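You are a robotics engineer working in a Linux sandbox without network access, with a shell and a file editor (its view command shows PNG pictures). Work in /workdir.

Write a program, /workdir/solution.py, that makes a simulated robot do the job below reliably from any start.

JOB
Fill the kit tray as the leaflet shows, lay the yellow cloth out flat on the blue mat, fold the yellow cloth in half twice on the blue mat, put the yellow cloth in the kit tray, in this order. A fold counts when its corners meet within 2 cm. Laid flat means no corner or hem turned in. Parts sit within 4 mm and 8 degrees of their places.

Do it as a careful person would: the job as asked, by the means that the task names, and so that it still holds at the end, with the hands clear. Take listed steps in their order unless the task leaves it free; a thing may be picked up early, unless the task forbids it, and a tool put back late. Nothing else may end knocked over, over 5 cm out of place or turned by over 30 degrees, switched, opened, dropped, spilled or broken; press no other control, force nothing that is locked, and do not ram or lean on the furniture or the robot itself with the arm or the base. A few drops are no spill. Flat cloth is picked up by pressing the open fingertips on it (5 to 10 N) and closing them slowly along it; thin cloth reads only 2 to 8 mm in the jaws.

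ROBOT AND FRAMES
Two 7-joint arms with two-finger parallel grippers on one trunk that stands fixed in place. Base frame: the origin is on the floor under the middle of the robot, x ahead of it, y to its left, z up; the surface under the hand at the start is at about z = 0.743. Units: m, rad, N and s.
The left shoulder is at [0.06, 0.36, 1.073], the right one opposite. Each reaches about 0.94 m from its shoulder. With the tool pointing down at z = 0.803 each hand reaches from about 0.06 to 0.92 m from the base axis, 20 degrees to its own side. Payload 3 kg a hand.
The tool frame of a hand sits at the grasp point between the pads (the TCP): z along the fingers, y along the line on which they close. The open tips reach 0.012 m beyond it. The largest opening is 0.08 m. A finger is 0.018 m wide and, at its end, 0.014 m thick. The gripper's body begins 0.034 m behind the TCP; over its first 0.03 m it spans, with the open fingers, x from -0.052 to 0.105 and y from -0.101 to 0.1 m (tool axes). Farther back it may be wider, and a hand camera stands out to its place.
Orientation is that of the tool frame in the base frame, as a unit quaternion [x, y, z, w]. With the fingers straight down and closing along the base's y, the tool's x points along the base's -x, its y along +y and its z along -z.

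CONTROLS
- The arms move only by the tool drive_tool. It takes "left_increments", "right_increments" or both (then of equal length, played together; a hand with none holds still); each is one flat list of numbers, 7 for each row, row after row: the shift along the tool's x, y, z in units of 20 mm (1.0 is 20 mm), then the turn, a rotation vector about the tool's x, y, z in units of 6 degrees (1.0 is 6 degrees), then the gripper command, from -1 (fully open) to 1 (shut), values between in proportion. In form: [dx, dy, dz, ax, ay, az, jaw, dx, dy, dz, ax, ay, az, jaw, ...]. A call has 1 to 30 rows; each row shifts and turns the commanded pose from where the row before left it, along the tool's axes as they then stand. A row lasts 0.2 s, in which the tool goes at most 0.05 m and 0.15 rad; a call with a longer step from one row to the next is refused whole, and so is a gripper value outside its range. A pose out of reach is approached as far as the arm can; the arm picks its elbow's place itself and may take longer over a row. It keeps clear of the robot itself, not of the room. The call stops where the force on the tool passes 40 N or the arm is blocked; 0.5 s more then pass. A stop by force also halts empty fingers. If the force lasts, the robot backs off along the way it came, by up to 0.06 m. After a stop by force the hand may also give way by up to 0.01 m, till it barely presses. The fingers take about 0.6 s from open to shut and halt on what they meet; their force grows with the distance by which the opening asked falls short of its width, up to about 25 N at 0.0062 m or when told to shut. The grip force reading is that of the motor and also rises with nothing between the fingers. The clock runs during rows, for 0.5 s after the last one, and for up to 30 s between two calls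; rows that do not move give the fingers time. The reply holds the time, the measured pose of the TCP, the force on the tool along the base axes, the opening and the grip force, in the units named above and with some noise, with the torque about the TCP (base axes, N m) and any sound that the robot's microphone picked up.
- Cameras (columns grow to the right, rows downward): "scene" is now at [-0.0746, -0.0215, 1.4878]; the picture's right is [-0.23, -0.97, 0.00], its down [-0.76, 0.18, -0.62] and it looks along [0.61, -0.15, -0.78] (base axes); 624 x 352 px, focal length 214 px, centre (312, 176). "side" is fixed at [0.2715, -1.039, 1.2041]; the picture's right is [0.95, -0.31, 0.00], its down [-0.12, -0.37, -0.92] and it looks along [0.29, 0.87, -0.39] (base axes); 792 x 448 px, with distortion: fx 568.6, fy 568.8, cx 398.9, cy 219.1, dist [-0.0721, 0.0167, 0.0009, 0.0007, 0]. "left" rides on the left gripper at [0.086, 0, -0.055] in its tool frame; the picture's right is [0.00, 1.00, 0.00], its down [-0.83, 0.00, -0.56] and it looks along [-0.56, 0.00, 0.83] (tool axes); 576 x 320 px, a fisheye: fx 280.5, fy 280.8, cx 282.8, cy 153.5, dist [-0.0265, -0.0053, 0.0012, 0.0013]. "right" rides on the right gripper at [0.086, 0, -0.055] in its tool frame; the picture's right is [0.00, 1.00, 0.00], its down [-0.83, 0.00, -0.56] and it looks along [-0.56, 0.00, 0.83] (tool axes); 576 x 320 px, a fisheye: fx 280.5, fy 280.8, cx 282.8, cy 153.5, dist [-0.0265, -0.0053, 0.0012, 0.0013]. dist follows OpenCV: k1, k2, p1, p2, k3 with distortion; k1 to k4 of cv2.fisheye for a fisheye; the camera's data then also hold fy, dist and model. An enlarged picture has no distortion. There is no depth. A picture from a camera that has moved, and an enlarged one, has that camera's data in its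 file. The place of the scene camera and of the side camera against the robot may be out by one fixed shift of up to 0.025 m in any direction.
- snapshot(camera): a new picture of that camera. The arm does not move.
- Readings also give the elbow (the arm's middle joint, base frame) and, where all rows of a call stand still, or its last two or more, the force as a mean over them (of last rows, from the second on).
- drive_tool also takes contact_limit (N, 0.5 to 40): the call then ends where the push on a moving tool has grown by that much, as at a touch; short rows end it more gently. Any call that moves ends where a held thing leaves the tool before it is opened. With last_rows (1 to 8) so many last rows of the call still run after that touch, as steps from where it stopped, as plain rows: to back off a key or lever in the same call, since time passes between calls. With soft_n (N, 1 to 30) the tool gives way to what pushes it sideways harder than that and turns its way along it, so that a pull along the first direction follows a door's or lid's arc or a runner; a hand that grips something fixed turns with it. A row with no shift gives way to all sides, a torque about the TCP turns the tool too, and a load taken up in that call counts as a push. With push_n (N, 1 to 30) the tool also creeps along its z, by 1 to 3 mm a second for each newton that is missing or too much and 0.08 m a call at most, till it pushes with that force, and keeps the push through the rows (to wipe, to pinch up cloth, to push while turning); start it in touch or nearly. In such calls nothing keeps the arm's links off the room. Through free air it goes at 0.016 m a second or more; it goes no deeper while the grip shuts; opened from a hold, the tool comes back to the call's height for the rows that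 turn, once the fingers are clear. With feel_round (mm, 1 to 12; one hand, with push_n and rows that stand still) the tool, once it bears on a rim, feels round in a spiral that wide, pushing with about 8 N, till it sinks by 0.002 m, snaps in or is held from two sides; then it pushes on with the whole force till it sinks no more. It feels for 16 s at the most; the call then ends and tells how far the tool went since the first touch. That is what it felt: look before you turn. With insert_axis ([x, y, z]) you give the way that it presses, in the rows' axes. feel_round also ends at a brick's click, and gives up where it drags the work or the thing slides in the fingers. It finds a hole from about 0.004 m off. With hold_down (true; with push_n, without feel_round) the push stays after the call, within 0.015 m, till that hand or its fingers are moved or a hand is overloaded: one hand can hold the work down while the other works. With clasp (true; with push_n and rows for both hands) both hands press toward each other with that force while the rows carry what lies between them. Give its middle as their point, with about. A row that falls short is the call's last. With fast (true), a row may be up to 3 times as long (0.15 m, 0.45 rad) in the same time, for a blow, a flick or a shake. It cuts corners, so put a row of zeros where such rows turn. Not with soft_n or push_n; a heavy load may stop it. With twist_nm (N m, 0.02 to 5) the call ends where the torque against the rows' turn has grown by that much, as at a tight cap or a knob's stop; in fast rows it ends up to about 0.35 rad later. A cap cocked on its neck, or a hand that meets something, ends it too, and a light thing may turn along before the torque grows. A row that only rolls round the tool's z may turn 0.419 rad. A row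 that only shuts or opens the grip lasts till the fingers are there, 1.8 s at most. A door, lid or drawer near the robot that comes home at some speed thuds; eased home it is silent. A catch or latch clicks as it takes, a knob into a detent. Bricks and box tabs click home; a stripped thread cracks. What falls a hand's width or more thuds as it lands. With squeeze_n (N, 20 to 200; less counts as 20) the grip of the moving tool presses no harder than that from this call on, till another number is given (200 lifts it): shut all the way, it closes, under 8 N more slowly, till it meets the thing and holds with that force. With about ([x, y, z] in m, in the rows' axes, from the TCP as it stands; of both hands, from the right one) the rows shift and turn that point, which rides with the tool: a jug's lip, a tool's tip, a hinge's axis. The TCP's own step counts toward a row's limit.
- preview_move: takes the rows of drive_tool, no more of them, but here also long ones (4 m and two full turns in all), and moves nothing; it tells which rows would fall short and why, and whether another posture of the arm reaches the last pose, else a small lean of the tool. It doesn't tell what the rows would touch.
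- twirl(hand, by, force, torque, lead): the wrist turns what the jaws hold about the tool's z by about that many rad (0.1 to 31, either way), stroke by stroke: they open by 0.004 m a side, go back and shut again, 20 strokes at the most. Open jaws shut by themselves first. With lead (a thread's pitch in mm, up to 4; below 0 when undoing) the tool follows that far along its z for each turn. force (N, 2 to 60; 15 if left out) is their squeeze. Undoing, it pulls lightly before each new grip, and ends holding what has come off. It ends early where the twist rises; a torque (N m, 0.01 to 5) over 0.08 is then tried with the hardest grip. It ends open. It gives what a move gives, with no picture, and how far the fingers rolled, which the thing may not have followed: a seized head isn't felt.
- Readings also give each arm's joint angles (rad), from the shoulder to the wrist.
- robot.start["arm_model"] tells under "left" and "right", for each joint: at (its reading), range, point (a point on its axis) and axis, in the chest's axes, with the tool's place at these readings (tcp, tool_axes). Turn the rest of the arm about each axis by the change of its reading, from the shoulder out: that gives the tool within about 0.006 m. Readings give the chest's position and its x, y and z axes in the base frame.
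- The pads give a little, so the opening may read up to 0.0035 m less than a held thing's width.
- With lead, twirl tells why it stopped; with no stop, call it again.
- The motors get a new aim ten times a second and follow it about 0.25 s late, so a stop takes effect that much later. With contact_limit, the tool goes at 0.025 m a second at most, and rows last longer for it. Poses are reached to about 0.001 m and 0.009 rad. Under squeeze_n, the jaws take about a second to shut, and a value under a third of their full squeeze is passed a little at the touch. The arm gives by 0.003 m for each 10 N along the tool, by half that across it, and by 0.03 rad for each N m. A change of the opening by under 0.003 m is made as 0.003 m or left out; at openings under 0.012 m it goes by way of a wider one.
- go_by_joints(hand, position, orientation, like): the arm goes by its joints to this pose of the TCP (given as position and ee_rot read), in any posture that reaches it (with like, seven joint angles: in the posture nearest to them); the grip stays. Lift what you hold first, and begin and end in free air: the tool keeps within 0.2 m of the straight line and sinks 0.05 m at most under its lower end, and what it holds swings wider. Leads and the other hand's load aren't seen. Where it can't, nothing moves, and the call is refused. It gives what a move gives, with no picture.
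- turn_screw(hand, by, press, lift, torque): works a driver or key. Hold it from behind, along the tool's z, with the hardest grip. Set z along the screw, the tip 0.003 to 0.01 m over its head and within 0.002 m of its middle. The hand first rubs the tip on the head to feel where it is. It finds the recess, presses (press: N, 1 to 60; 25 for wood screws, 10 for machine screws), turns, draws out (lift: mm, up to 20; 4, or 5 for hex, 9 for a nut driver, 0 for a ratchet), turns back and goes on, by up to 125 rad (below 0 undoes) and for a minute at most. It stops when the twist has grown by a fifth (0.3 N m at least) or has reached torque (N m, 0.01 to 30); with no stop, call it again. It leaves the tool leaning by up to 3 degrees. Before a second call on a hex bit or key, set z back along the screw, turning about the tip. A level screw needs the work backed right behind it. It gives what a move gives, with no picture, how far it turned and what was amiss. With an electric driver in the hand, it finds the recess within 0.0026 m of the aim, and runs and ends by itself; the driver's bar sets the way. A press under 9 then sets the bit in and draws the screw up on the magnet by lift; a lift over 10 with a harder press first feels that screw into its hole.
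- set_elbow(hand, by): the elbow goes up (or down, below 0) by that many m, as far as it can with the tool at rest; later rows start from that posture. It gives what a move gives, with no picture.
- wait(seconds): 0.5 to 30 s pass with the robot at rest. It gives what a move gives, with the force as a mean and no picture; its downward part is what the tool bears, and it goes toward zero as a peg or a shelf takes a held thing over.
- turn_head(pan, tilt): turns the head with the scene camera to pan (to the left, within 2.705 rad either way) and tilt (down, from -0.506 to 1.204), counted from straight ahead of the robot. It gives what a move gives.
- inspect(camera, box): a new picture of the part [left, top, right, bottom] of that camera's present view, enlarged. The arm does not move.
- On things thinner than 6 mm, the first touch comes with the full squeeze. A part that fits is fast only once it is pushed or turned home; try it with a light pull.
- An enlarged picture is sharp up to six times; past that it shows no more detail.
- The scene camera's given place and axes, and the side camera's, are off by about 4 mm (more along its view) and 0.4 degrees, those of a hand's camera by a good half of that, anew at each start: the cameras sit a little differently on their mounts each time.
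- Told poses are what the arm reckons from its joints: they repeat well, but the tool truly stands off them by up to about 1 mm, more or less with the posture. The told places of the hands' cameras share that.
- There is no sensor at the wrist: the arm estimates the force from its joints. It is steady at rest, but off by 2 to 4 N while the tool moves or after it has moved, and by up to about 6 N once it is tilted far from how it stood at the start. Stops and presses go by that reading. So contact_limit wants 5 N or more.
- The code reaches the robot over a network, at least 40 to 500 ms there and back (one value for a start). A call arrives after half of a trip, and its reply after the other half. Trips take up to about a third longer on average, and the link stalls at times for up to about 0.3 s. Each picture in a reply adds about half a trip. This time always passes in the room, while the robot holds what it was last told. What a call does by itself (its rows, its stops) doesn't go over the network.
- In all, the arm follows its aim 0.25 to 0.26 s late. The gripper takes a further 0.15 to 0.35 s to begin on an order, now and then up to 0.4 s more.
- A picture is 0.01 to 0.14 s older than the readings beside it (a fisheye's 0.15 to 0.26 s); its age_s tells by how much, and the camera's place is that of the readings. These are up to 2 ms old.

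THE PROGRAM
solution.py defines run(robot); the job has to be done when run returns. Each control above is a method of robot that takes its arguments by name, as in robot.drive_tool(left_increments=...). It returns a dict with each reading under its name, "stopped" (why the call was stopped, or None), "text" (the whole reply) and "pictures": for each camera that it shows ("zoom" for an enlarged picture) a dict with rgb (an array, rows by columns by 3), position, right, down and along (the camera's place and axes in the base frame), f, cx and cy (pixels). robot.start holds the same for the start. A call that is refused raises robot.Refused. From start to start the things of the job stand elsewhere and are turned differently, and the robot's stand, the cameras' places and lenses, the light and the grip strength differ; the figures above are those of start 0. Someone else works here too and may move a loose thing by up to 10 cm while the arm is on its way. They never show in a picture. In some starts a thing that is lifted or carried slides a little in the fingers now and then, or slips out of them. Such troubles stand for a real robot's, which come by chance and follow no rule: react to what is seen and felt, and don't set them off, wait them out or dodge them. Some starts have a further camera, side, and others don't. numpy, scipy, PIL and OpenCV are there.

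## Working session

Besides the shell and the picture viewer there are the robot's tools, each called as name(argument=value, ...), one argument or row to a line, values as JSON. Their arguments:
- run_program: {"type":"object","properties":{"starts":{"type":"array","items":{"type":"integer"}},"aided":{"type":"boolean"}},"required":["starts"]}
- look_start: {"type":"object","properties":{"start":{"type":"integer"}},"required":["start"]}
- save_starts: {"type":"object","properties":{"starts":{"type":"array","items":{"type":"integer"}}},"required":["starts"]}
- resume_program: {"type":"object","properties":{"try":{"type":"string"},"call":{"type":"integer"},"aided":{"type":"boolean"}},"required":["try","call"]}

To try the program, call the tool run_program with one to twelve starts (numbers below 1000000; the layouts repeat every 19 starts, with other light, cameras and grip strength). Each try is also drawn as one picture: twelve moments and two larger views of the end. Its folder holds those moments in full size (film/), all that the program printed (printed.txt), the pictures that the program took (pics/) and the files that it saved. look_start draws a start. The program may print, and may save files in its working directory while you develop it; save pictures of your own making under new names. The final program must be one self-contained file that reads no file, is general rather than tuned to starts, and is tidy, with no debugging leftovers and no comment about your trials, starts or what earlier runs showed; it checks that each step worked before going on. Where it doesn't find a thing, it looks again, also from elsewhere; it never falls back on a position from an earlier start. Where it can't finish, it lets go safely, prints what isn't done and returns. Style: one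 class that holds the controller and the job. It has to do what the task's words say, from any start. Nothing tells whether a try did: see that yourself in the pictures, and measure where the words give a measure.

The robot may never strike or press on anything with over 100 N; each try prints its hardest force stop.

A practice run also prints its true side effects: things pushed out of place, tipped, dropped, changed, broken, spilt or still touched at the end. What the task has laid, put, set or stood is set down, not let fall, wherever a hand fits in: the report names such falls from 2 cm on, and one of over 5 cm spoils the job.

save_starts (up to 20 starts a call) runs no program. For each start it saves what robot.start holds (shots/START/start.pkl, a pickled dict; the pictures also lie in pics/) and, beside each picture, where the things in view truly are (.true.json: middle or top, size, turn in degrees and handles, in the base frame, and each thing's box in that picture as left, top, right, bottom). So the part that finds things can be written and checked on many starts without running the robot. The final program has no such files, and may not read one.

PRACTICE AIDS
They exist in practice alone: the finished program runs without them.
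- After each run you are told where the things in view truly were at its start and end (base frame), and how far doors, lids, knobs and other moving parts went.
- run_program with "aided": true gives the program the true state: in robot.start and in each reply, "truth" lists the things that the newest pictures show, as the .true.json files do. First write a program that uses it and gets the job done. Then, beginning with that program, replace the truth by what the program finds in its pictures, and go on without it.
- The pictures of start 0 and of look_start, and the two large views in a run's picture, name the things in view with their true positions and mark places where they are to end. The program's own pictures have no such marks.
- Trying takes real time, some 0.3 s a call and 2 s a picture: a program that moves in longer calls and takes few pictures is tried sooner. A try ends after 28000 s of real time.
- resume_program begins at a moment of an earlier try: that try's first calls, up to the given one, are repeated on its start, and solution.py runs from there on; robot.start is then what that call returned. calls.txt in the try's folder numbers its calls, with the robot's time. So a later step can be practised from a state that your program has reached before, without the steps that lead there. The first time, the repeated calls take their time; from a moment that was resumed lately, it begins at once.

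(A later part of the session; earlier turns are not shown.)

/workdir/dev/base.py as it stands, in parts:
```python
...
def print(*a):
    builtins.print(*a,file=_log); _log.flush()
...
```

```bash
cd /workdir; cat > dev/job.py <<'EOF'
"""Fills the kit tray, lays the cloth flat, folds it twice and puts it in the tray."""
import cv2
import numpy as np
from scipy.spatial.transform import Rotation

HANDS = ('left', 'right')
SHOULDER = {'left': np.array([0.06, 0.36]), 'right': np.array([0.06, -0.36])}
CAMERA_PLACE = np.array([0.086, 0.0, -0.055])
CAMERA_AXIS = np.array([-0.56, 0.0, 0.83])
TIPS = 0.012

TABLE, MAT, TRAY_FLOOR, RACK, RIM, POST = 0.740, 0.743, 0.744, 0.762, 0.780, 0.790
FUSES = ('yellow', 'blue', 'red', 'green')
TAPE = 'purple'
FUSE_RADIUS, FUSE_HEIGHT, FUSE_GRIP = 0.011, 0.050, 0.034
TAPE_RADIUS, TAPE_HEIGHT, TAPE_GRIP = 0.028, 0.019, 0.020

# hue, half range of the hue, least saturation; in pictures balanced on the table top
COLOURS = {'yellow': (45, 15, 0.54), 'red': (3, 16, 0.42), 'green': (128, 36, 0.30),
           'blue': (219, 22, 0.22), 'purple': (280, 28, 0.28)}
TABLE_COLOUR = np.array([1.0, 0.883, 0.68])


class Job:
    """The controller of both arms, the picture analysis and the steps of the job."""

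    def __init__(self, robot):
        self.robot = robot
        self.state = dict(robot.start)
        self.aim, self.opening = {}, {}
        for hand in HANDS:
            self.settle(hand)
            self.opening[hand] = self.width(hand) if self.width(hand) > 0.012 else 0.0
        self.gain = {hand: np.ones(3) for hand in HANDS}
        self.camera_shift = {hand: np.zeros(3) for hand in HANDS}
        self.mat = self.tray = None
        self.seats, self.parts = {}, {}

    # ------------------------------------------------------------------ geometry

    @staticmethod
    def unit(v):
        return v / np.maximum(np.linalg.norm(v, axis=-1, keepdims=True), 1e-9)

    @staticmethod
    def heading(angle):
        return np.array([np.cos(np.radians(angle)), np.sin(np.radians(angle))])

    @staticmethod
    def angle(v):
        return float(np.degrees(np.arctan2(v[1], v[0])))

    @staticmethod
    def nearest(angle, wanted, period=180):
        """The angle, changed by whole periods, that lies nearest to the wanted one."""
        return wanted + (angle - wanted + period / 2) % period - period / 2

    @staticmethod
    def tool(yaw, pitch=0.0):
        """Fingers down; the camera's side faces against yaw, and pitch leans the wrist to that side."""
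        return Rotation.from_euler('ZY', [yaw, -pitch], degrees=True) * Rotation.from_quat([0, 1, 0, 0])

    # ------------------------------------------------------------------ controller

    def call(self, name, **arguments):
        reply = getattr(self.robot, name)(**arguments)
        self.state.update(reply)
        return reply

    def position(self, hand):
        return np.array(self.state[hand + '_position'])

    def width(self, hand):
        return self.state[hand + '_gripper_width']

    def settle(self, hand):
        """Takes the measured pose as the commanded one."""
        turn = Rotation.from_quat(self.state[hand + '_ee_rot'])
        side, along = turn.apply([0, 1, 0]), turn.apply([0, 0, 1])
        middle = self.aim[hand][1] if hand in self.aim else (-50 if hand == 'left' else 50)
        yaw = self.nearest(self.angle(side) - 90, middle, 360)
        pitch = np.degrees(np.arctan2(along[:2] @ self.heading(yaw), -along[2]))
        self.aim[hand] = (self.position(hand), yaw, pitch, turn)

    def move(self, *legs, step=0.04, rest=0, **options):
        """Drives through the legs and tells whether the hands arrived.

        A leg gives each hand a dict with some of at, yaw, pitch and jaws, and may set its step or rows.
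        """
        hands = [hand for hand in HANDS if any(hand in leg for leg in legs)]
        now = {h: np.r_[self.aim[h][0], self.aim[h][1:3], self.opening[h]] for h in hands}
        path = {hand: [] for hand in hands}
        for leg in legs:
            goal, rows = {}, 1
            for hand in hands:
                wish, old = leg.get(hand, {}), now[hand]
                goal[hand] = new = np.r_[wish.get('at', old[:3]), wish.get('yaw', old[3]),
                                         wish.get('pitch', old[4]), wish.get('jaws', old[5])]
                rows = max(rows, np.linalg.norm(new[:3] - old[:3]) / leg.get('step', step),
                           np.linalg.norm(new[3:5] - old[3:5]) / 8.0)
            rows = leg.get('rows', int(np.ceil(rows - 1e-6)))
            for hand in hands:
                path[hand] += list(np.linspace(now[hand], goal[hand], rows + 1)[1:])
            now = goal
        for hand in hands:
            path[hand] += [now[hand]] * rest
        for first in range(0, len(path[hands[0]]), 30):
            rows = {hand + '_increments': self.increments(hand, path[hand][first:first + 30]) for hand in hands}
            reply = self.call('drive_tool', **rows, **options)
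            short = any(np.linalg.norm(self.position(h) - self.aim[h][0]) > 0.012 for h in hands)
            if reply['stopped'] or short or 'push_n' in options:
                for hand in hands:
                    self.settle(hand)
            if reply['stopped'] or short and 'push_n' not in options:
                return False
        return True

    def increments(self, hand, poses):
        rows = []
        for pose in poses:
            at, _, _, turn = self.aim[hand]
            new = self.tool(pose[3], pose[4])
            rows += [*turn.inv().apply(pose[:3] - at) / 0.02, *(turn.inv() * new).as_rotvec() / np.radians(6),
                     np.clip(1 - pose[5] / 0.04, -1, 1)]
            self.aim[hand], self.opening[hand] = (pose[:3], pose[3], pose[4], new), pose[5]
        return [float(value) for value in rows]

    def raised(self, hand, z):
        """A leg's entry that takes the hand straight up to z, if it is lower."""
        at = self.aim[hand][0]
        return dict(at=[at[0], at[1], max(at[2], z)])

    def aside(self, hand):
        """A leg's entry for the place where a hand waits, out of the other one's way."""
        if hand == 'left':
            return dict(at=[0.42, 0.62, 1.05], yaw=0, pitch=0)
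        return dict(at=[0.45, self.mat[1] - 0.40, 1.05], yaw=0, pitch=0)

    # ------------------------------------------------------------------ pictures

    def picture(self, hand, box=None):
        if box is None:
            picture = dict(self.call('snapshot', camera=hand)['pictures'][hand])
        else:
            picture = dict(self.call('inspect', camera=hand, box=list(box))['pictures']['zoom'])
        picture['position'] = picture['position'] + self.aim[hand][3].apply(self.camera_shift[hand])
        picture['rgb'] = np.float32(picture['rgb'] * self.gain[hand])
        return picture

    def viewpoint(self, point, distance, yaw, pitch):
        """A leg's entry that has the hand's camera look at the point."""
        at = np.asarray(point) - self.tool(yaw, pitch).apply(CAMERA_PLACE + distance * CAMERA_AXIS)
        return dict(at=at, yaw=yaw, pitch=pitch)

    def balance(self, hand, picture):
        """Sets the camera's colour gains so that the table top has its usual colour."""
        hue, saturation, value = cv2.split(cv2.cvtColor(picture['rgb'], cv2.COLOR_RGB2HSV))
        table = (hue > 18) & (hue < 58) & (saturation > 0.15) & (saturation < 0.52) & (value > 45)
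        if table.mean() > 0.03:
            gain = 150 * TABLE_COLOUR / np.median(picture['rgb'][table], axis=0)
            self.gain[hand] = self.gain[hand] * gain
            picture['rgb'] = np.float32(picture['rgb'] * gain)

    @staticmethod
    def project(picture, points):
        ray = np.asarray(points, float) - picture['position']
        x, y, z = ray @ picture['right'], ray @ picture['down'], ray @ picture['along']
        if picture.get('model') == 'fisheye':
            radius = np.hypot(x, y) + 1e-9
            angle = np.arctan2(radius, z)
            scale = angle * (1 + sum(k * angle ** (2 * i + 2) for i, k in enumerate(picture['dist']))) / radius
        else:
            scale = 1 / np.maximum(z, 1e-6)
        return np.stack([picture['cx'] + picture['f'] * x * scale,
                         picture['cy'] + picture.get('fy', picture['f']) * y * scale], -1)

    @staticmethod
    def grid(centre, half, cell):
        """The x and y of the cells of a square map."""
        steps = np.arange(-round(half / cell), round(half / cell) + 1) * cell
        return np.stack(np.meshgrid(centre[0] + steps, centre[1] + steps, indexing='ij'), -1)

    def plan(self, picture, grid, z, layer=None):
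        """The picture, or a layer made of it, as a map of the level plane at z."""
        pixels = np.float32(self.project(picture, np.dstack([grid, np.full(grid.shape[:2], z)])))
        return cv2.remap(picture['rgb'] if layer is None else layer, pixels - 0.5, None, cv2.INTER_LINEAR)

    @staticmethod
    def tint(rgb, colour):
        """From 0 to 1 for each pixel: how well it has the colour."""
        hue, saturation, value = cv2.split(cv2.cvtColor(cv2.GaussianBlur(rgb, (0, 0), 0.7), cv2.COLOR_RGB2HSV))
        if colour == 'grey':
            return np.clip((0.30 - saturation) / 0.14, 0, 1) * np.clip((value - 70) / 30, 0, 1)
        middle, spread, least = COLOURS[colour]
        off = np.abs((hue - middle + 180) % 360 - 180)
        return (np.clip(2.5 - 2 * off / spread, 0, 1) * np.clip(0.5 + (saturation - least) / 0.16, 0, 1)
                * np.clip((value - 15) / 20, 0, 1))

    @staticmethod
    def ring_mean(layer, cell, inner, outer):
        """The mean of the map over a ring round each cell."""
        n = int(outer / cell) + 1
        radius = np.hypot(*np.mgrid[-n:n + 1, -n:n + 1])
        kernel = np.clip(outer / cell + 0.5 - radius, 0, 1)
        if inner:
            kernel *= np.clip(radius - inner / cell + 0.5, 0, 1)
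        return cv2.filter2D(layer, -1, np.float32(kernel / kernel.sum()))

    @staticmethod
    def peak(score, grid):
        """The place and the height of the map's highest peak."""
        i, j = np.unravel_index(np.argmax(score), score.shape)
        near = np.s_[max(i - 4, 0):i + 5, max(j - 4, 0):j + 5]
        weight = np.clip(score[near] - (score[i, j] - 0.08), 0, None)
        return np.tensordot(weight, grid[near], 2) / weight.sum(), float(score[i, j])

    # ------------------------------------------------------------------ finding things

    def rectangle(self, picture, colour, z, sides):
        """The middle and the turn of the rectangle of this colour and size (along x, along y), or None."""
        grid = self.grid(picture['position'], 0.7, 0.002)
        mask = np.uint8(self.plan(picture, grid, z, self.tint(picture['rgb'], colour)) > 0.4)
        mask = cv2.morphologyEx(mask, cv2.MORPH_CLOSE, np.ones((3, 3), np.uint8))
        for contour in cv2.findContours(mask, cv2.RETR_EXTERNAL, cv2.CHAIN_APPROX_NONE)[0]:
            if cv2.contourArea(contour) * 0.002 ** 2 > 0.5 * sides[0] * sides[1]:
                middle, size, turn = cv2.minAreaRect(np.float32(grid[contour[:, 0, 1], contour[:, 0, 0]]))
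                if np.abs(np.sort(size) - np.sort(sides)).max() < 0.03:
                    return np.array(middle), self.nearest(turn, 0, 90)
        return None

    def fuse_score(self, picture, colour, grid, floor):
        """How well a fuse of this colour, standing on the floor at each cell, fits the picture."""
        cell = grid[1, 0, 0] - grid[0, 0, 0]
        tint = self.tint(picture['rgb'], colour)
        levels = [self.plan(picture, grid, floor + height, tint) for height in (0.012, 0.024, 0.036)]
        body = np.min([self.ring_mean(level, cell, 0.005, 0.009) for level in levels], axis=0)
        around = self.ring_mean(levels[1], cell, 0.02, 0.026)
        grey = self.plan(picture, grid, floor + FUSE_HEIGHT, self.tint(picture['rgb'], 'grey'))
        top = self.plan(picture, grid, floor + FUSE_HEIGHT, tint)
        tip = self.ring_mean(grey * (1 - top), cell, 0, 0.004) - 0.5 * self.ring_mean(grey, cell, 0.006, 0.009)
        return body * (0.45 * (1 - around) + 0.8 * np.clip(tip, 0, 1))

    def tape_score(self, picture, grid, floor):
        cell = grid[1, 0, 0] - grid[0, 0, 0]
        top = self.plan(picture, grid, floor + TAPE_HEIGHT, self.tint(picture['rgb'], TAPE))
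        return (self.ring_mean(top, cell, 0.021, TAPE_RADIUS) - self.ring_mean(top, cell, 0.013, 0.020)
                - 0.3 * self.ring_mean(top, cell, TAPE_RADIUS, 0.034))

    def part_score(self, picture, colour, grid, floor):
        if colour == TAPE:
            return self.tape_score(picture, grid, floor)
        return self.fuse_score(picture, colour, grid, floor)
EOF
cat > dev/t1.py <<'EOF'
import pickle,sys,json,types
exec(open('dev/job.py').read())
for s in range(19):
    st=pickle.load(open(f'shots/{s}/start.pkl','rb')); J=Job(types.SimpleNamespace(start=st))
    pic=dict(st['pictures']['left']); pic['rgb']=np.float32(pic['rgb']); J.balance('left',pic)
    tr=json.load(open(f'shots/{s}/pics/000_left.true.json')); tr=tr['things'] if isinstance(tr,dict) else tr
    out=[]
    for c in FUSES+(TAPE,):
        t=[t for t in tr if t['name'].startswith(c) and 'cloth' not in t['name'] and 'mat' not in t['name']]
        if not t: out.append(' '*22); continue
        p=np.array(t[0]['centre']); u=J.project(pic,p)
        if u[1]<14: out.append(' '*22); continue
        g=J.grid(p+[0.03,0.02,0],0.2,0.001); sc=J.part_score(pic,c,g,TABLE); q,v=J.peak(sc,g)
        far=np.linalg.norm(g-p[:2],axis=-1)>0.02
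        out.append('%4.0f %4.0f  %.2f %.2f  '%(*(q-p[:2])*1000,sc[~far].max(),sc[far].max()))
    print('%2d'%s,'|'.join(out))
EOF
time python3 dev/t1.py
```

```text
 0   -2    0  0.73 0.40  |                      |  -2   -0  0.78 0.03  |                      |  -2   -0  0.82 0.11  
 1   -5    0  0.60 0.25  |  -4   -1  0.93 0.58  |  -5    2  0.76 0.11  |  -4    3  0.91 0.09  |  -4    1  0.85 0.12  
 2                       |                      |                      |                      |                      
 3    1    3  0.86 0.46  |  -0    2  0.83 0.03  |  -0    2  0.64 0.04  |   0    2  0.85 0.02  |   0    4  0.76 0.12  
 4   -6   -1  0.45 0.23  |                      |  -4   -2  0.69 0.08  |  -4   -2  0.84 0.09  |  -5   -2  0.80 0.12  
 5                       |                      |  -1    4  0.76 0.07  |                      |  -0    2  0.83 0.13  
 6   -3   -0  0.60 0.22  |                      |  -5    1  0.67 0.08  |  -3   -0  0.87 0.03  |  -3   -2  0.76 0.12  
 7                       |                      |                      |                      |  -2    4  0.76 0.12  
 8    1    1  0.53 0.27  |   0    2  1.00 0.69  |   1    2  0.72 0.03  |   3    2  0.88 0.03  |   2    0  0.79 0.11  
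 9    1    3  0.54 0.28  |   3    2  0.85 0.26  |   3    4  0.59 0.07  |   1    2  0.86 0.03  |   1    4  0.85 0.12  
10   -1    3  0.53 0.23  |                      |                      |                      |  -1    3  0.83 0.12  
11                       |                      |  -3   -2  0.68 0.06  |  -4    0  0.82 0.05  |  -4   -4  0.76 0.12  
12   -3    1  0.64 0.23  |                      |  -1    0  0.82 0.02  |  -2    1  0.89 0.03  |                      
13                       |                      |  -3   -0  0.77 0.07  |  -4   -1  0.85 0.06  |                      
14                       |                      |                      |                      |                      
15    2   -2  0.60 0.20  |   2   -3  0.82 0.29  |   1   -3  0.83 0.03  |   1   -3  0.97 0.02  |   0   -3  0.76 0.12  
16                       |                      |   2    1  0.64 0.03  |   2    2  0.82 0.03  |                      
17                       |                      |                      |                      |                      
18   -3    2  0.66 0.33  |                      |                      |  -2   -1  0.87 0.02  |                      
real	0m7.175s
user	0m6.051s
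sys	0m1.407s
```

```bash
cd /workdir; cat >> dev/job.py <<'EOF'

    def seat_score(self, picture, colour, grid):
        """How well the ring of this colour, or for the tape the post, fits the picture at each cell."""
        cell = grid[1, 0, 0] - grid[0, 0, 0]
        bright = picture['rgb'].max(axis=2) / 130
        if colour == TAPE:
            top = self.plan(picture, grid, POST, self.tint(picture['rgb'], 'grey') * bright)
            return self.ring_mean(top, cell, 0.008, 0.012) - self.ring_mean(top, cell, 0.012, 0.016)
        ring = self.plan(picture, grid, RACK, self.tint(picture['rgb'], colour) * bright)
        return (self.ring_mean(ring, cell, 0.012, 0.0165) - 0.5 * self.ring_mean(ring, cell, 0.008, 0.012)
                - 0.5 * self.ring_mean(ring, cell, 0.0165, 0.021))
EOF
cat > dev/t2.py <<'EOF'
import pickle,sys,json,types
exec(open('dev/job.py').read())
for s in range(19):
    st=pickle.load(open(f'shots/{s}/start.pkl','rb')); print(s,[(p['rgb'].shape[:2],p['f'],p['cx'],p['cy']) for p in (st['pictures']['left'],st['pictures']['right'])]) if s%4==0 else 0
for run,tray in (('020_start0',(0.58,-0.465)),('020_start7',(0.53,-0.515))):
    V=pickle.load(open(f'runs/{run}/views.pkl','rb')); J=Job(types.SimpleNamespace(start=st))
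    pic=dict(V[0][0]); pic['rgb']=np.float32(pic['rgb']); J.balance('right',pic); print(J.gain)
    print(J.rectangle(pic,'red',RIM,(0.308,0.228)),J.rectangle(pic,'blue',MAT,(0.42,0.40)))
    for k in (0,2,3,4,5):
        pic=dict(V[k][0]); pic['rgb']=np.float32(pic['rgb']*J.gain['right']); out=[]
        g=J.grid(tray,0.17,0.001)
        for c in FUSES+(TAPE,):
            sc=J.seat_score(pic,c,g); q,v=J.peak(sc,g); far=np.linalg.norm(g-q,axis=-1)>0.012
            out.append('%6.1f %6.1f  %.2f %.2f'%(*(q-tray)*1000,v,sc[far].max()))
        print(k,' | '.join(out))
EOF
time python3 dev/t2.py
```

```text
0 [((320, 576), 280.5, 282.8, 153.5), ((320, 576), 280.5, 282.8, 153.5)]
4 [((320, 576), 280.5, 282.8, 153.5), ((320, 576), 280.5, 282.8, 153.5)]
8 [((320, 576), 280.5, 282.8, 153.5), ((320, 576), 280.5, 282.8, 153.5)]
12 [((320, 576), 280.5, 282.8, 153.5), ((320, 576), 280.5, 282.8, 153.5)]
16 [((320, 576), 280.5, 282.8, 153.5), ((320, 576), 280.5, 282.8, 153.5)]
{'left': array([1., 1., 1.]), 'right': array([0.97402597, 0.97389706, 0.95327103])}
(array([ 0.579     , -0.46789998]), 0.0) (array([ 0.60799998, -0.12490001]), 0.0)
0  109.5  -18.0  0.76 0.11 |  109.4   16.3  0.43 0.12 |  109.5   50.5  0.47 0.22 |  109.4   84.6  0.39 0.06 |  103.1  -73.6  0.63 0.08
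2  110.0  -17.0  1.47 0.16 |  110.0   17.4  1.00 0.11 |  110.0   51.5  1.04 0.30 |  110.0   85.6  0.78 0.09 |  107.3  -70.6  0.80 0.10
3  110.4  -16.4  1.26 0.15 |  110.4   17.7  0.83 0.10 |  110.5   52.0  0.92 0.19 |  110.4   85.9  0.59 0.07 |  101.4  -68.7  0.73 0.17
4  112.1  -15.0  1.38 0.16 |  112.3   19.1  0.89 0.14 |  112.4   53.3  0.95 0.36 |  112.5   87.4  0.64 0.08 |  111.0  -75.8  0.75 0.68
5  108.3  -14.0  1.33 0.16 |  108.2   20.0  1.04 0.12 |  108.2   54.0  1.13 0.27 |  108.3   88.2  0.77 0.10 |  108.0  -57.7  0.86 0.33
{'left': array([1., 1., 1.]), 'right': array([1.02040816, 1.03476562, 1.07368421])}
(array([ 0.53059995, -0.5165    ]), 0.0) (array([ 0.55959994, -0.1735    ]), 0.0)
0  110.7  -16.4  0.82 0.11 |  110.7   17.9  0.51 0.08 |  110.6   51.9  0.55 0.20 |  110.5   86.1  0.41 0.06 |  104.7  -72.0  0.62 0.09
2  111.0  -16.5  1.22 0.13 |  111.0   17.7  0.88 0.10 |  111.0   52.0  0.92 0.24 |  111.0   86.0  0.66 0.08 |  108.4  -70.4  0.75 0.07
3  111.6  -16.0  1.38 0.16 |  111.5   18.4  0.92 0.11 |  111.4   52.6  0.99 0.25 |  111.3   86.7  0.65 0.08 |  102.9  -68.3  0.73 0.26
4  112.0  -14.0  1.18 0.13 |  111.7   20.4  0.77 0.10 |  111.7   54.6  0.81 0.29 |  111.6   88.6  0.54 0.07 |  110.7  -74.8  0.72 0.37
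5  109.7  -16.0  1.49 0.17 |  109.5   18.0  1.14 0.13 |  109.5   52.3  1.18 0.29 |  109.5   86.6  0.81 0.10 |  109.4  -60.0  0.89 0.37
real	0m3.373s
user	0m3.254s
sys	0m0.263s
```

```bash
cd /workdir; sed -i 's/0.762, 0.780, 0.790/0.762, 0.780, 0.778/; s/self.ring_mean(top, cell, 0.008, 0.012) - self.ring_mean(top, cell, 0.012, 0.016)/self.ring_mean(top, cell, 0.009, 0.013) - self.ring_mean(top, cell, 0.013, 0.017)/; s/for height in (0.012, 0.024, 0.036)/for height in (0.020, 0.028, 0.036)/' dev/job.py
python3 - <<'EOF'
s=open('/workdir/dev/job.py').read()
s=s.replace("TIPS = 0.012\n","""CLOSE_BOX = (173, 43, 393, 263)
CLOSE = 0.19
STRAIGHT_DOWN = -34
TIPS = 0.012
""")
s+='''
    def overview(self, hand, spot, yaw=0):
        """A wide picture from high above the spot."""
        self.move({hand: self.raised(hand, 0.9)},
                  {hand: dict(self.viewpoint([*spot, TABLE], 0.47, yaw, -30), jaws=0.08)}, rest=2)
        return self.picture(hand)

    def close_look(self, hand, point, yaw, pitch, **jaws):
        """An enlarged picture of the point from near by."""
        self.move({hand: self.raised(hand, 0.85)},
                  {hand: dict(self.viewpoint(point, CLOSE, yaw, pitch), **jaws)}, rest=2)
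        return self.picture(hand, CLOSE_BOX)

    def find_rectangle(self, colour, z, sides, spots):
        """Looks from above one spot after the other till the whole rectangle is seen."""
        for spot in spots:
            for _ in range(2):
                picture = self.overview('right', spot)
                if not self.balanced['right']:
                    self.balance('right', picture)
                found = self.rectangle(picture, colour, z, sides)
                if found is not None and np.linalg.norm(found[0] - spot) < 0.12:
                    return found
                grid = self.grid(spot, 0.45, 0.005)
                share = self.ring_mean(self.plan(picture, grid, z, self.tint(picture['rgb'], colour)), 0.005, 0, 0.15)
                middle, score = self.peak(share, grid)
                if score < 0.4:
                    break
                spot = middle if found is None else found[0]
        raise LookupError(f'nothing {colour} of {sides[0]} by {sides[1]} m is to be seen')

    def find_mat(self):
        spots = [(0.58, -0.07), (0.45, -0.2), (0.65, 0.05)]
        if self.mat is not None:
            spots.insert(0, self.mat)
        self.mat, _ = self.find_rectangle('blue', MAT, MAT_SIDES, np.array(spots))

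    def find_tray(self):
        first = self.mat + [0, -0.35] if self.tray is None else self.tray
        spots = np.array([first, (0.55, -0.4), (0.45, -0.55), (0.6, -0.25)])
        self.tray, self.tray_turn = self.find_rectangle('red', RIM, TRAY_SIDES, spots)

    def calibrate(self, hand, point, score, yaw):
        """Corrects the camera's place by what it sees of one thing from two opposite sides."""
        seen = []
        for side in (yaw - 180, yaw):
            picture = self.close_look(hand, point, side, STRAIGHT_DOWN)
            grid = self.grid(point, 0.02, 0.0005)
            seen.append(self.peak(score(picture, grid), grid))
        error = (seen[1][0] - seen[0][0]) / 2
        if min(seen[0][1], seen[1][1]) > 0.3 and np.linalg.norm(error) < 0.008:
            self.camera_shift[hand] = self.camera_shift[hand] - self.aim[hand][3].inv().apply([*error, 0])
            self.calibrated[hand] = True

    def find_seats(self):
        """Finds the tray, and in it the four rings and the post."""
        for _ in range(3):
            self.find_tray()
            picture = self.picture('right', (143, 33, 423, 313))
            grid = self.grid(self.tray, 0.17, 0.001)
            found = {c: self.peak(self.seat_score(picture, c, grid), grid) for c in PARTS}
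            self.seats.update({c: spot for c, (spot, score) in found.items() if score > 0.3})
            if len(self.seats) == len(PARTS):
                break
        else:
            raise LookupError('the rings and the post of the tray are not to be seen')
        if not self.calibrated['right']:
            self.calibrate('right', [*self.seats['yellow'], RACK],
                           lambda picture, grid: self.seat_score(picture, 'yellow', grid), 90)

    def find_parts(self, hand, spot):
        """Notes the parts that are seen outside the rack from above the spot."""
        picture = self.overview(hand, spot)
        if not self.balanced[hand]:
            self.balance(hand, picture)
        picture = self.picture(hand, (123, 0, 443, 300))
        grid = self.grid(spot, 0.3, 0.001)
        loose = np.min([np.linalg.norm(grid - seat, axis=-1) for seat in self.seats.values()], axis=0) > 0.02
        for colour in PARTS:
            free = loose.copy()
            for wrong in self.mistaken.get(colour, []):
                free &= np.linalg.norm(grid - wrong, axis=-1) > 0.015
            place, score = self.peak(self.part_score(picture, colour, grid, TABLE + 0.001) * free, grid)
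            if score > 0.35 and colour not in self.seated:
                self.parts[colour] = place
        self.cloth_cells = grid[::5, ::5][self.plan(picture, grid[::5, ::5], 0.76, self.tint(picture['rgb'], 'yellow')) > 0.5]

    def floor(self, spot):
        """The height of what a thing at this spot stands on."""
        if np.all(np.abs(spot - self.tray) < np.array(TRAY_SIDES) / 2):
            return TRAY_FLOOR
        return MAT if np.all(np.abs(spot - self.mat) < np.array(MAT_SIDES) / 2) else TABLE

    # ------------------------------------------------------------------ the kit

    def use(self, hand):
        """Takes the other hand out of the way."""
        other = HANDS[hand == 'left']
        if np.linalg.norm(self.aim[other][0] - self.aside(other)['at']) > 0.02:
            self.move({other: self.raised(other, 0.9)}, {other: self.aside(other)}, step=0.05)

    def fill_tray(self):
        self.find_seats()
        for colour in PARTS:
            for _ in range(8):
                if self.bring(colour):
                    self.seated.append(colour)
                    break
            else:
                raise LookupError(f'the {colour} part could not be put in its place')

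    def search(self, colour):
        """Looks for a part over the whole table."""
        for hand, offset in (('left', (-0.08, 0.36)), ('right', (0, 0)), ('right', (0, -0.35)),
                             ('left', (0.08, 0.45)), ('left', (-0.15, 0.2))):
            if colour in self.parts:
                break
            self.use(hand)
            self.find_parts(hand, self.mat + offset)
        return colour in self.parts

    def bring(self, colour):
        """One attempt to get the part from where it is to its seat."""
        if not self.search(colour):
            self.mistaken.pop(colour, None)
            return False
        if np.linalg.norm(self.parts[colour] - SHOULDER['right']) > 0.74:
            if not (self.pick('left', colour) and self.set_down('left', colour)):
                return False
        return self.pick('right', colour) and self.insert(colour) and self.is_seated(colour)

    def free_yaw(self, hand, colour):
        """The turn of the hand that keeps the open fingers farthest from the part's neighbours."""
        spot = self.parts[colour]
        others = [place for c, place in self.parts.items() if c not in (colour, TAPE)]
        cloth = self.cloth_cells[np.linalg.norm(self.cloth_cells - spot, axis=1) > 0.018]
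        best = self.angle(spot - SHOULDER[hand]) + (0 if hand == 'left' else 20)

        def room(yaw):
            fingers = spot + np.outer([-0.045, -0.03, 0.03, 0.045], self.heading(yaw + 90))
            gaps = [np.linalg.norm(fingers - place, axis=1).min() - FUSE_RADIUS for place in others]
            if len(cloth):
                gaps.append(np.linalg.norm(fingers[:, None] - cloth, axis=2).min() + 0.005)
            return min(gaps + [0.035]) - 1e-5 * abs(yaw - best)

        return max(best + np.arange(-90, 90, 10), key=room)

    def holds(self, hand, colour):
        diameter = 2 * (TAPE_RADIUS if colour == TAPE else FUSE_RADIUS)
        return diameter - 0.006 < self.width(hand) < diameter + 0.004

    def pick(self, hand, colour):
        """Looks at the part once more from just above it, grips it and lifts it."""
        height, grip, jaws = (TAPE_HEIGHT, TAPE_GRIP, 0.08) if colour == TAPE else (FUSE_HEIGHT, FUSE_GRIP, 0.044)
        self.use(hand)
        yaw = self.free_yaw(hand, colour)
        spot = self.parts.pop(colour)
        for _ in range(3):
            floor = self.floor(spot)
            picture = self.close_look(hand, [*spot, floor + height], yaw, 0, jaws=0.08)
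            grid = self.grid(spot, 0.06, 0.0005)
            seen, score = self.peak(self.part_score(picture, colour, grid, floor), grid)
            if score < 0.4:
                self.mistaken.setdefault(colour, []).append(spot)
                return False
            spot, shift = seen, np.linalg.norm(seen - spot)
            if shift < 0.015:
                break
        self.move({hand: dict(at=[*spot, floor + height + 0.025], jaws=jaws)})
        if self.move({hand: dict(at=[*spot, floor + grip])}, step=0.005, contact_limit=9):
            self.move({hand: dict(jaws=0.0)}, rest=2)
        if self.holds(hand, colour) and self.opening[hand] == 0:
            self.move({hand: self.raised(hand, CARRY + grip)}, step=0.02)
            if self.holds(hand, colour):
                return True
        self.move({hand: dict(jaws=jaws)}, {hand: self.raised(hand, 0.88)})
        return False

    def set_down(self, hand, colour):
        """Stands the held part on the mat, where the right hand can take it."""
        grip, jaws = (TAPE_GRIP, 0.08) if colour == TAPE else (FUSE_GRIP, 0.044)
        spots = [self.mat + offset for offset in ((-0.1, 0.1), (-0.1, 0.0), (0.0, 0.05))]
        spot = max(spots, key=lambda s: min([0.08] + [np.linalg.norm(s - p) for p in self.parts.values()]))
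        self.move({hand: dict(at=[*spot, CARRY + grip])})
        held = self.holds(hand, colour)
        if held:
            self.move({hand: dict(at=[*spot, MAT + grip + 0.02])})
            self.move({hand: dict(at=[*spot, MAT + grip - 0.003])}, step=0.003, contact_limit=6)
            self.parts[colour] = spot
        self.move({hand: dict(jaws=jaws)}, rest=1)
        self.move({hand: self.raised(hand, 0.88)})
        return held

    def insert(self, colour):
        """Carries the held part to the rack and puts it in its ring or over the post."""
        hand, tape = 'right', colour == TAPE
        grip = TAPE_GRIP if tape else FUSE_GRIP
        self.move({hand: dict(at=[*self.mat + [0, -0.1], CARRY + grip], yaw=90)})
        for _ in range(3):
            if not self.holds(hand, colour):
                return False
            seat = self.seats[colour]
            picture = self.close_look(hand, [*seat + [0, 0.025], POST if tape else RACK], 90, STRAIGHT_DOWN)
            grid = self.grid(seat, 0.015, 0.0005)
            seat, score = self.peak(self.seat_score(picture, colour, grid), grid)
            if score < 0.3:
                self.set_down(hand, colour)
                self.find_seats()
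                return False
            self.seats[colour] = seat
            self.move({hand: dict(at=[*seat, RACK + grip + 0.04], pitch=0)})
            if not self.holds(hand, colour):
                return False
            if self.lower_tape(seat) if tape else self.lower_fuse(seat):
                self.move({hand: dict(jaws=0.066 if tape else 0.032)}, rest=1)
                self.move({hand: self.raised(hand, 0.86)}, step=0.02)
                return True
            self.move({hand: self.raised(hand, 0.84)}, step=0.02)
        self.set_down(hand, colour)
        return False

    def lower_fuse(self, seat):
        hand, home = 'right', TRAY_FLOOR + FUSE_GRIP
        self.move({hand: dict(at=[*seat, home + 0.035])})
        self.move({hand: dict(at=[*seat, home - 0.002])}, step=0.003, contact_limit=6)
        if self.position(hand)[2] > home + 0.004:
            self.move({hand: {}, 'rows': 10}, push_n=9, feel_round=5)
        return self.position(hand)[2] < home + 0.012

    def lower_tape(self, seat):
        hand, lowest = 'right', RIM + TIPS + 0.0015
        self.move({hand: dict(at=[*seat, lowest])}, step=0.003, contact_limit=6)
        return self.position(hand)[2] < lowest + 0.002

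    def is_seated(self, colour):
        floor, height = (RACK, TAPE_HEIGHT) if colour == TAPE else (TRAY_FLOOR, FUSE_HEIGHT)
        seat = self.seats[colour]
        picture = self.close_look('right', [*seat, floor + height], 0, 0, jaws=0.08)
        grid = self.grid(seat, 0.03, 0.0005)
        spot, score = self.peak(self.part_score(picture, colour, grid, floor), grid)
        return score > 0.35 and np.linalg.norm(spot - seat) < 0.004
'''
s=s.replace("TAPE = 'purple'\n","TAPE = 'purple'\nPARTS = FUSES + (TAPE,)\nMAT_SIDES, TRAY_SIDES = (0.42, 0.40), (0.308, 0.228)\nCARRY = 0.80\n")
s=s.replace("        self.seats, self.parts = {}, {}\n","        self.seats, self.parts, self.mistaken, self.seated = {}, {}, {}, []\n        self.balanced, self.calibrated = dict.fromkeys(HANDS, False), dict.fromkeys(HANDS, False)\n")
s=s.replace("            picture['rgb'] = np.float32(picture['rgb'] * gain)\n","            picture['rgb'] = np.float32(picture['rgb'] * gain)\n            self.balanced[hand] = True\n")
open('/workdir/dev/job.py','w').write(s)
EOF
cat > dev/hook.py <<'EOF'


import builtins, functools, traceback, pickle, time as _time
_log=open('log.txt','w'); _depth=[0]
def print(*a): builtins.print('  '*_depth[0],*a,file=_log); _log.flush()
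def _f(v):
    if isinstance(v,np.ndarray): return str(np.round(v,4).tolist()) if v.size<14 else f'arr{v.shape}'
    if isinstance(v,(float,np.floating)): return '%.4g'%v
    if isinstance(v,dict): return 'pic' if 'rgb' in v else '{'+','.join(f'{k}:{_f(x)}' for k,x in v.items())+'}'
    if isinstance(v,(list,tuple)): return '('+','.join(_f(x) for x in v)+')' if len(v)<12 else f'list{len(v)}'
    return 'fn' if callable(v) else str(v)
def trace(*names):
    for n in names:
        raw=Job.__dict__[n]; static=isinstance(raw,staticmethod); f=raw.__func__ if static else raw
        def w(self,*a,_f0=f,_n=n,_s=static,**k):
            print(f'{_n}',*map(_f,a),f"t={self.state['time']:.0f} c={self.ncall}"); _depth[0]+=1
            try: r=_f0(*a,**k) if _s else _f0(self,*a,**k)
            finally: _depth[0]-=1
            if r is not None: print(f' {_n} ->',_f(r))
            return r
        setattr(Job,n,w)
Job.ncall=0
_call=Job.call
def call(self,name,**k):
    r=_call(self,name,**k); self.ncall+=name!='preview_move'
    if name not in('snapshot','inspect') and (r.get('stopped') or 'push_n' in k or 'contact_limit' in k):
        hs=[h for h in HANDS if h+'_increments' in k]
        print('~',self.ncall,{a:b for a,b in k.items() if 'incr' not in a},(r['stopped'] or '')[:75],*[f"{h[0]}{r[h+'_position']} F{r[h+'_contact_force']} w{r[h+'_gripper_width']}" for h in hs])
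        if 'feel_round' in k: print(r['text'][:400])
    return r
Job.call=call
_move=Job.move
def move(self,*l,**k):
    r=_move(self,*l,**k)
    if not r and not self.state['stopped']: print('SHORT',_f(l[-1]),self.state['left_position'],self.state['right_position'])
    return r
Job.move=move
_peak=Job.peak
def peak(s,g):
    r=_peak(s,g); print('peak',_f(r)); return r
Job.peak=staticmethod(peak)
def truth(J,name,key=None):
    tr=J.state.get('truth') or []
    for t in (tr['things'] if isinstance(tr,dict) else tr):
        if t['name'].startswith(name) and (key is None or key in t): return t
def run(robot):
    J=Job(robot); t0=_time.time()
    try: dev(J)
    except Exception: _depth[0]=0; print(traceback.format_exc()); builtins.print('EXC',traceback.format_exc()[-200:])
    print('end t',J.state['time'],'calls',J.ncall,'real',round(_time.time()-t0))
EOF
cat > dev/d1.py <<'EOF'
trace('find_mat','find_tray','find_seats','find_parts','calibrate','bring','pick','set_down','insert','is_seated','rectangle')
def dev(J):
    J.use('right'); J.find_mat(); J.fill_tray(); print(J.camera_shift)
EOF
cat > dev/mk.sh <<'EOF'
cat /workdir/dev/job.py /workdir/dev/hook.py /workdir/dev/$1.py > /workdir/solution.py; python3 -m py_compile /workdir/solution.py
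EOF
sh dev/mk.sh d1
```

```text
(no output)
```

run_program(
  starts=[0,12],
)

```text
start 0: the program ran to its end; ended at 233 s after 128 calls; force stops 6, the hardest at 65 N; side effects: none; picture: runs/021_start0/film.png
truly, at the start (base frame, m): green service fuse middle [0.41, 0.199, 0.765], turned 63.0 degrees; red service fuse middle [0.522, 0.177, 0.765], turned 118.0 degrees; blue service fuse middle [0.424, 0.317, 0.765], turned -141.0 degrees; yellow service fuse middle [0.505, 0.12, 0.765], turned -28.0 degrees; purple tape roll middle [0.525, 0.256, 0.749], turned 45.0 degrees; yellow cloth middle [0.716, 0.13, 0.76], its own corners [[0.717, 0.244, 0.742], [0.683, 0.173, 0.741], [0.669, -0.004, 0.744], [0.754, 0.129, 0.755]], 22% lying open; blue mat top [0.61, -0.12, 0.743], turned -90.0 degrees; kit tray top [0.54, -0.465, 0.744], turned -90.0 degrees; kit tray middle [0.58, -0.465, 0.76], turned -90.0 degrees
truly, at the end (base frame, m): green service fuse middle [0.692, -0.375, 0.769], turned 55.0 degrees; red service fuse middle [0.691, -0.409, 0.769], turned 138.0 degrees; blue service fuse middle [0.691, -0.443, 0.769], turned -107.0 degrees; yellow service fuse middle [0.691, -0.476, 0.769], turned -6.0 degrees; purple tape roll middle [0.693, -0.534, 0.771], turned 78.0 degrees; yellow cloth middle [0.716, 0.13, 0.76], its own corners [[0.717, 0.244, 0.742], [0.683, 0.173, 0.741], [0.669, -0.004, 0.744], [0.754, 0.129, 0.755]], 22% lying open; blue mat top [0.61, -0.12, 0.743], turned -90.0 degrees; kit tray top [0.542, -0.464, 0.744], turned -90.0 degrees; kit tray middle [0.582, -0.464, 0.76], turned -90.0 degrees; service kit leaflet middle [0.943, -0.31, 0.873], turned -97.0 degrees

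start 12: the program ran to its end; ended at 241 s after 131 calls; force stops 0; side effects: none; picture: runs/021_start12/film.png
truly, at the start (base frame, m): green service fuse middle [0.69, 0.303, 0.765], turned 58.0 degrees; red service fuse middle [0.561, 0.197, 0.765], turned 121.0 degrees; blue service fuse middle [0.441, 0.405, 0.765], turned -136.0 degrees; yellow service fuse middle [0.658, 0.201, 0.765], turned 131.0 degrees; purple tape roll middle [0.482, 0.228, 0.749], turned 173.0 degrees; yellow cloth middle [0.737, 0.304, 0.759], its own corners [[0.769, 0.416, 0.741], [0.735, 0.335, 0.741], [0.662, 0.188, 0.74], [0.708, 0.302, 0.778]], 22% lying open; blue mat top [0.66, -0.07, 0.743], turned -90.0 degrees; kit tray top [0.59, -0.415, 0.744], turned -90.0 degrees; kit tray middle [0.63, -0.415, 0.76], turned -90.0 degrees; service kit leaflet middle [0.997, -0.3, 0.873], turned -98.0 degrees
truly, at the end (base frame, m): green service fuse middle [0.69, 0.303, 0.765], turned 58.0 degrees; red service fuse middle [0.561, 0.197, 0.765], turned 121.0 degrees; blue service fuse middle [0.441, 0.405, 0.765], turned -136.0 degrees; yellow service fuse middle [0.74, -0.427, 0.769], turned 165.0 degrees; purple tape roll middle [0.482, 0.228, 0.749], turned 173.0 degrees; yellow cloth middle [0.737, 0.304, 0.759], its own corners [[0.769, 0.416, 0.741], [0.735, 0.335, 0.741], [0.661, 0.189, 0.741], [0.708, 0.302, 0.778]], 22% lying open; blue mat top [0.66, -0.07, 0.743], turned -90.0 degrees; kit tray top [0.59, -0.415, 0.744], turned -90.0 degrees
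EXC         ~~~~~~~~~~~^^
  File "solution.py", line 381, in fill_tray
    raise LookupError(f'the {colour} part could not be put in its place')
LookupError: the yellow part could not be put in its place
```

```bash
cd /workdir; cut -c1-230 runs/021_start0/log.txt; head -60 runs/021_start12/log.txt | cut -c1-200; tail -1 runs/021_start12/log.txt
```

```text
 ~ 1 {} stopped in row 10 (left hand): the force on the tool passed its limit at 60 l[0.4229, 0.6002, 1.0468] F[2.6, -7.3, -2.7] w0.08
 find_mat t=3 c=1
   rectangle pic blue 0.743 (0.42,0.4) t=6 c=3
    rectangle -> ([0.608, -0.1233],0)
 find_seats t=6 c=3
   find_tray t=6 c=3
     rectangle pic red 0.78 (0.308,0.228) t=9 c=5
      rectangle -> ([0.5795, -0.4685],0)
   peak ([0.6895, -0.4816],1.371)
   peak ([0.6896, -0.4477],0.9598)
   peak ([0.6896, -0.4135],0.9746)
   peak ([0.6897, -0.3796],0.7777)
   peak ([0.6888, -0.5395],0.7366)
   calibrate right (0.6895,-0.4816,0.762) fn 90 t=9 c=6
     peak ([0.6882, -0.4789],1.439)
     peak ([0.6922, -0.4799],1.558)
 bring yellow t=19 c=10
   find_parts left [0.528, 0.2367] t=24 c=11
     peak ([0.5036, 0.1208],0.7667)
     peak ([0.4232, 0.317],0.7944)
     peak ([0.5213, 0.1775],0.8281)
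     peak ([0.4094, 0.1996],0.8985)
     peak ([0.5235, 0.2566],0.8275)
   pick right yellow t=27 c=14
     ~ 15 {} stopped in row 10 (left hand): the force on the tool passed its limit at 40 l[0.4266, 0.5991, 1.0541] F[0.6, -4.8, 1.5] w0.08
     peak ([0.5045, 0.1195],0.9912)
     ~ 19 {'contact_limit': 9}  r[0.5008, 0.1177, 0.7696] F[1.3, -2.0, 2.4] w0.044
    pick -> True
   insert yellow t=43 c=21
     peak ([0.6903, -0.4796],1.326)
     ~ 27 {'contact_limit': 6}  r[0.69, -0.4797, 0.7744] F[1.0, -2.0, 0.4] w0.021
    insert -> True
   is_seated yellow t=57 c=29
     peak ([0.6912, -0.4773],1)
    is_seated -> True
  bring -> True
 bring blue t=60 c=31
   pick left blue t=60 c=31
     peak ([0.423, 0.3168],1.026)
     ~ 36 {'contact_limit': 9}  l[0.4242, 0.3166, 0.7739] F[-0.2, -3.2, 0.0] w0.044
    pick -> True
   set_down left blue t=72 c=38
     ~ 41 {'contact_limit': 6} stopped in row 8 (left hand): the force on the tool changed by as much as w l[0.509, -0.0239, 0.7769] F[2.3, -2.0, 1.0] w0.0207
    set_down -> True
   pick right blue t=80 c=43
     ~ 44 {} stopped in row 15 (left hand): the force on the tool passed its limit at 40 l[0.4216, 0.5996, 1.0448] F[1.4, -2.6, 0.8] w0.0437
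     peak ([0.5086, -0.0244],0.6677)
     ~ 48 {'contact_limit': 9}  r[0.5052, -0.0255, 0.7729] F[1.8, -0.9, 2.1] w0.0441
    pick -> True
   insert blue t=95 c=50
     peak ([0.6912, -0.4443],0.8426)
     ~ 56 {'contact_limit': 6} stopped in row 9 (right hand): the force on the tool changed by as much as  r[0.6914, -0.4433, 0.7918] F[2.7, -0.3, 0.5] w0.0207
     ~ 57 {'push_n': 9, 'feel_round': 5} stopped in row 10 (right hand): it sank and bears again, or is held from tw r[0.6909, -0.4462, 0.7743] F[1.6, -1.5, 2.9] w0.0207
     time: 108.7
left_position: [0.422, 0.5994, 1.0447]
left_ee_rot: [0.004, 1.0, -0.003, 0.003]
left_contact_force: [-0.4, -2.5, -1.4]
left_mean force: [-0.32, -2.87, -1.61]
left_wrist_torque: [0.43, 0.0, -0.16]
left_gripper_width: 0.0437
left_gripper_force: 0.1
left_joint angles: [-0.099, -0.349, -0.468, 2.475, -0.176, 0.986, -0.456]
left_elbow: [0.0181, 0.393, 1.395]
right_position: [0.6909, -0.4462
    insert -> True
   is_seated blue t=112 c=59
     peak ([0.691, -0.4437],1.045)
    is_seated -> True
  bring -> True
 bring red t=115 c=61
   pick right red t=115 c=61
     ~ 62 {} stopped in row 2 (left hand): the force on the tool passed its limit at 44  l[0.4212, 0.6, 1.0431] F[-1.0, -5.8, -0.2] w0.0437
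     peak ([0.522, 0.1761],1.009)
     ~ 66 {'contact_limit': 9}  r[0.5207, 0.1755, 0.7738] F[1.1, -1.8, 3.4] w0.0438
    pick -> True
   insert red t=128 c=68
     peak ([0.6915, -0.4101],0.8848)
     ~ 74 {'contact_limit': 6} stopped in row 13 (right hand): the force on the tool changed by as much as r[0.6915, -0.4101, 0.7782] F[0.6, -1.7, 1.0] w0.0207
    insert -> True
   is_seated red t=142 c=76
     peak ([0.6913, -0.4095],1.016)
    is_seated -> True
  bring -> True
 bring green t=146 c=78
   pick right green t=146 c=78
     ~ 79 {} stopped in row 2 (left hand): the force on the tool passed its limit at 53  l[0.4208, 0.5998, 1.0421] F[0.9, -7.2, 0.4] w0.0437
     peak ([0.4104, 0.1981],1.029)
     ~ 83 {'contact_limit': 9}  r[0.4094, 0.1974, 0.7685] F[1.3, -0.3, 1.3] w0.0437
    pick -> True
   insert green t=158 c=85
     peak ([0.6912, -0.376],0.7065)
     ~ 91 {'contact_limit': 6}  r[0.6922, -0.376, 0.7769] F[0.6, -0.8, 1.5] w0.0213
    insert -> True
   is_seated green t=172 c=93
     peak ([0.6917, -0.3756],1.033)
    is_seated -> True
  bring -> True
 bring purple t=176 c=95
   pick left purple t=176 c=95
     peak ([0.523, 0.2561],0.7761)
     ~ 100 {'contact_limit': 9}  l[0.5226, 0.2535, 0.7626] F[0.7, -0.6, -0.8] w0.0796
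    pick -> True
   set_down left purple t=188 c=102
     ~ 105 {'contact_limit': 6}  l[0.5074, -0.0262, 0.7655] F[-0.9, -0.6, 1.8] w0.0551
    set_down -> True
   pick right purple t=196 c=107
     ~ 108 {} stopped in row 15 (left hand): the force on the tool passed its limit at 65 l[0.4209, 0.5996, 1.044] F[2.3, -4.6, -0.9] w0.08
     peak ([0.5088, -0.0271],0.7577)
     ~ 112 {'contact_limit': 9}  r[0.5086, -0.0261, 0.7618] F[0.8, -2.2, 1.5] w0.08
    pick -> True
   insert purple t=210 c=114
     peak ([0.6905, -0.5363],0.6137)
     ~ 119 {'contact_limit': 6}  r[0.6923, -0.5334, 0.7958] F[0.9, -1.5, 0.9] w0.054
     peak ([0.6909, -0.5361],0.8155)
     ~ 124 {'contact_limit': 6}  r[0.6934, -0.5333, 0.7952] F[0.7, -1.6, 1.8] w0.054
    insert -> True
   is_seated purple t=230 c=126
     peak ([0.694, -0.535],0.6971)
    is_seated -> True
  bring -> True
 {'left': array([0., 0., 0.]), 'right': array([-0.00041428,  0.0019972 , -0.00027944])}
 end t 233.3 calls 128 real 183
 find_mat t=3 c=1
   rectangle pic blue 0.743 (0.42,0.4) t=5 c=3
    rectangle -> ([0.658, -0.0683],0)
 find_seats t=5 c=3
   find_tray t=5 c=3
     rectangle pic red 0.78 (0.308,0.228) t=8 c=5
      rectangle -> ([0.6282, -0.4126],0)
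   peak ([0.7394, -0.4276],1.215)
   peak ([0.7394, -0.3931],0.8254)
   peak ([0.7394, -0.3588],0.8652)
   peak ([0.7394, -0.3244],0.6862)
   peak ([0.7383, -0.4858],0.7127)
   calibrate right (0.7394,-0.4276,0.762) fn 90 t=8 c=6
     peak ([0.7402, -0.426],1.482)
     SHORT {right:{at:[0.7394, -0.3871, 0.8585],yaw:90,pitch:-34}} [0.4202, 0.6206, 1.0495] [0.7375, -0.4377, 0.858]
     peak ([0.7393, -0.4276],1.452)
 bring yellow t=16 c=10
   find_parts left [0.578, 0.2917] t=20 c=11
     peak ([0.6578, 0.2027],0.6221)
     peak ([0.4411, 0.4081],0.8241)
     peak ([0.5623, 0.1984],0.8335)
     peak ([0.6908, 0.3052],0.735)
     peak ([0.4834, 0.2298],0.5949)
   pick left yellow t=23 c=14
     peak ([0.6555, 0.202],0.841)
     ~ 18 {'contact_limit': 9}  l[0.6554, 0.2029, 0.7733] F[0.8, 0.8, -0.7] w0.0441
    pick -> True
   set_down left yellow t=35 c=20
     ~ 23 {'contact_limit': 6} stopped in row 8 (left hand): the force on the tool changed by as much as w l[0.5586, 0.0325, 0.7765] F[-0.6, -0.3, -0.3] w0.0205
    set_down -> True
   pick right yellow t=43 c=25
     peak ([0.5595, 0.0318],0.9921)
     ~ 30 {'contact_limit': 9}  r[0.5583, 0.0322, 0.7779] F[0.1, 0.1, 0.6] w0.0441
    pick -> True
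   insert yellow t=59 c=32
     peak ([0.7398, -0.4305],1.182)
     ~ 38 {'contact_limit': 6} stopped in row 13 (right hand): the force on the tool changed by as much as r[0.7404, -0.4294, 0.7801] F[0.0, -0.4, 0.2] w0.0201
    insert -> True
   is_seated yellow t=73 c=40
     peak ([0.7386, -0.4257],0.9768)
    is_seated -> False
  bring -> False
 bring yellow t=77 c=42
   find_parts left [0.578, 0.2917] t=80 c=43
     peak ([0.4001, 0.4237],0.4424)
     peak ([0.441, 0.4082],0.8241)
     peak ([0.5623, 0.1984],0.834)
     peak ([0.6908, 0.3052],0.7274)
     peak ([0.4834, 0.2298],0.5953)
   pick left yellow t=84 c=46
     peak ([0.3411, 0.3647],0)
    pick -> False
  bring -> False
 bring yellow t=88 c=48
   find_parts left [0.578, 0.2917] t=88 c=48
     peak ([0.4001, 0.1133],0.4359)
     peak ([0.4411, 0.4085],0.8468)
     peak ([0.5621, 0.1989],0.8445)
     peak ([0.6906, 0.3057],0.7449)
     peak ([0.4831, 0.2303],0.5903)
 end t 240.4 calls 131 real 189
```

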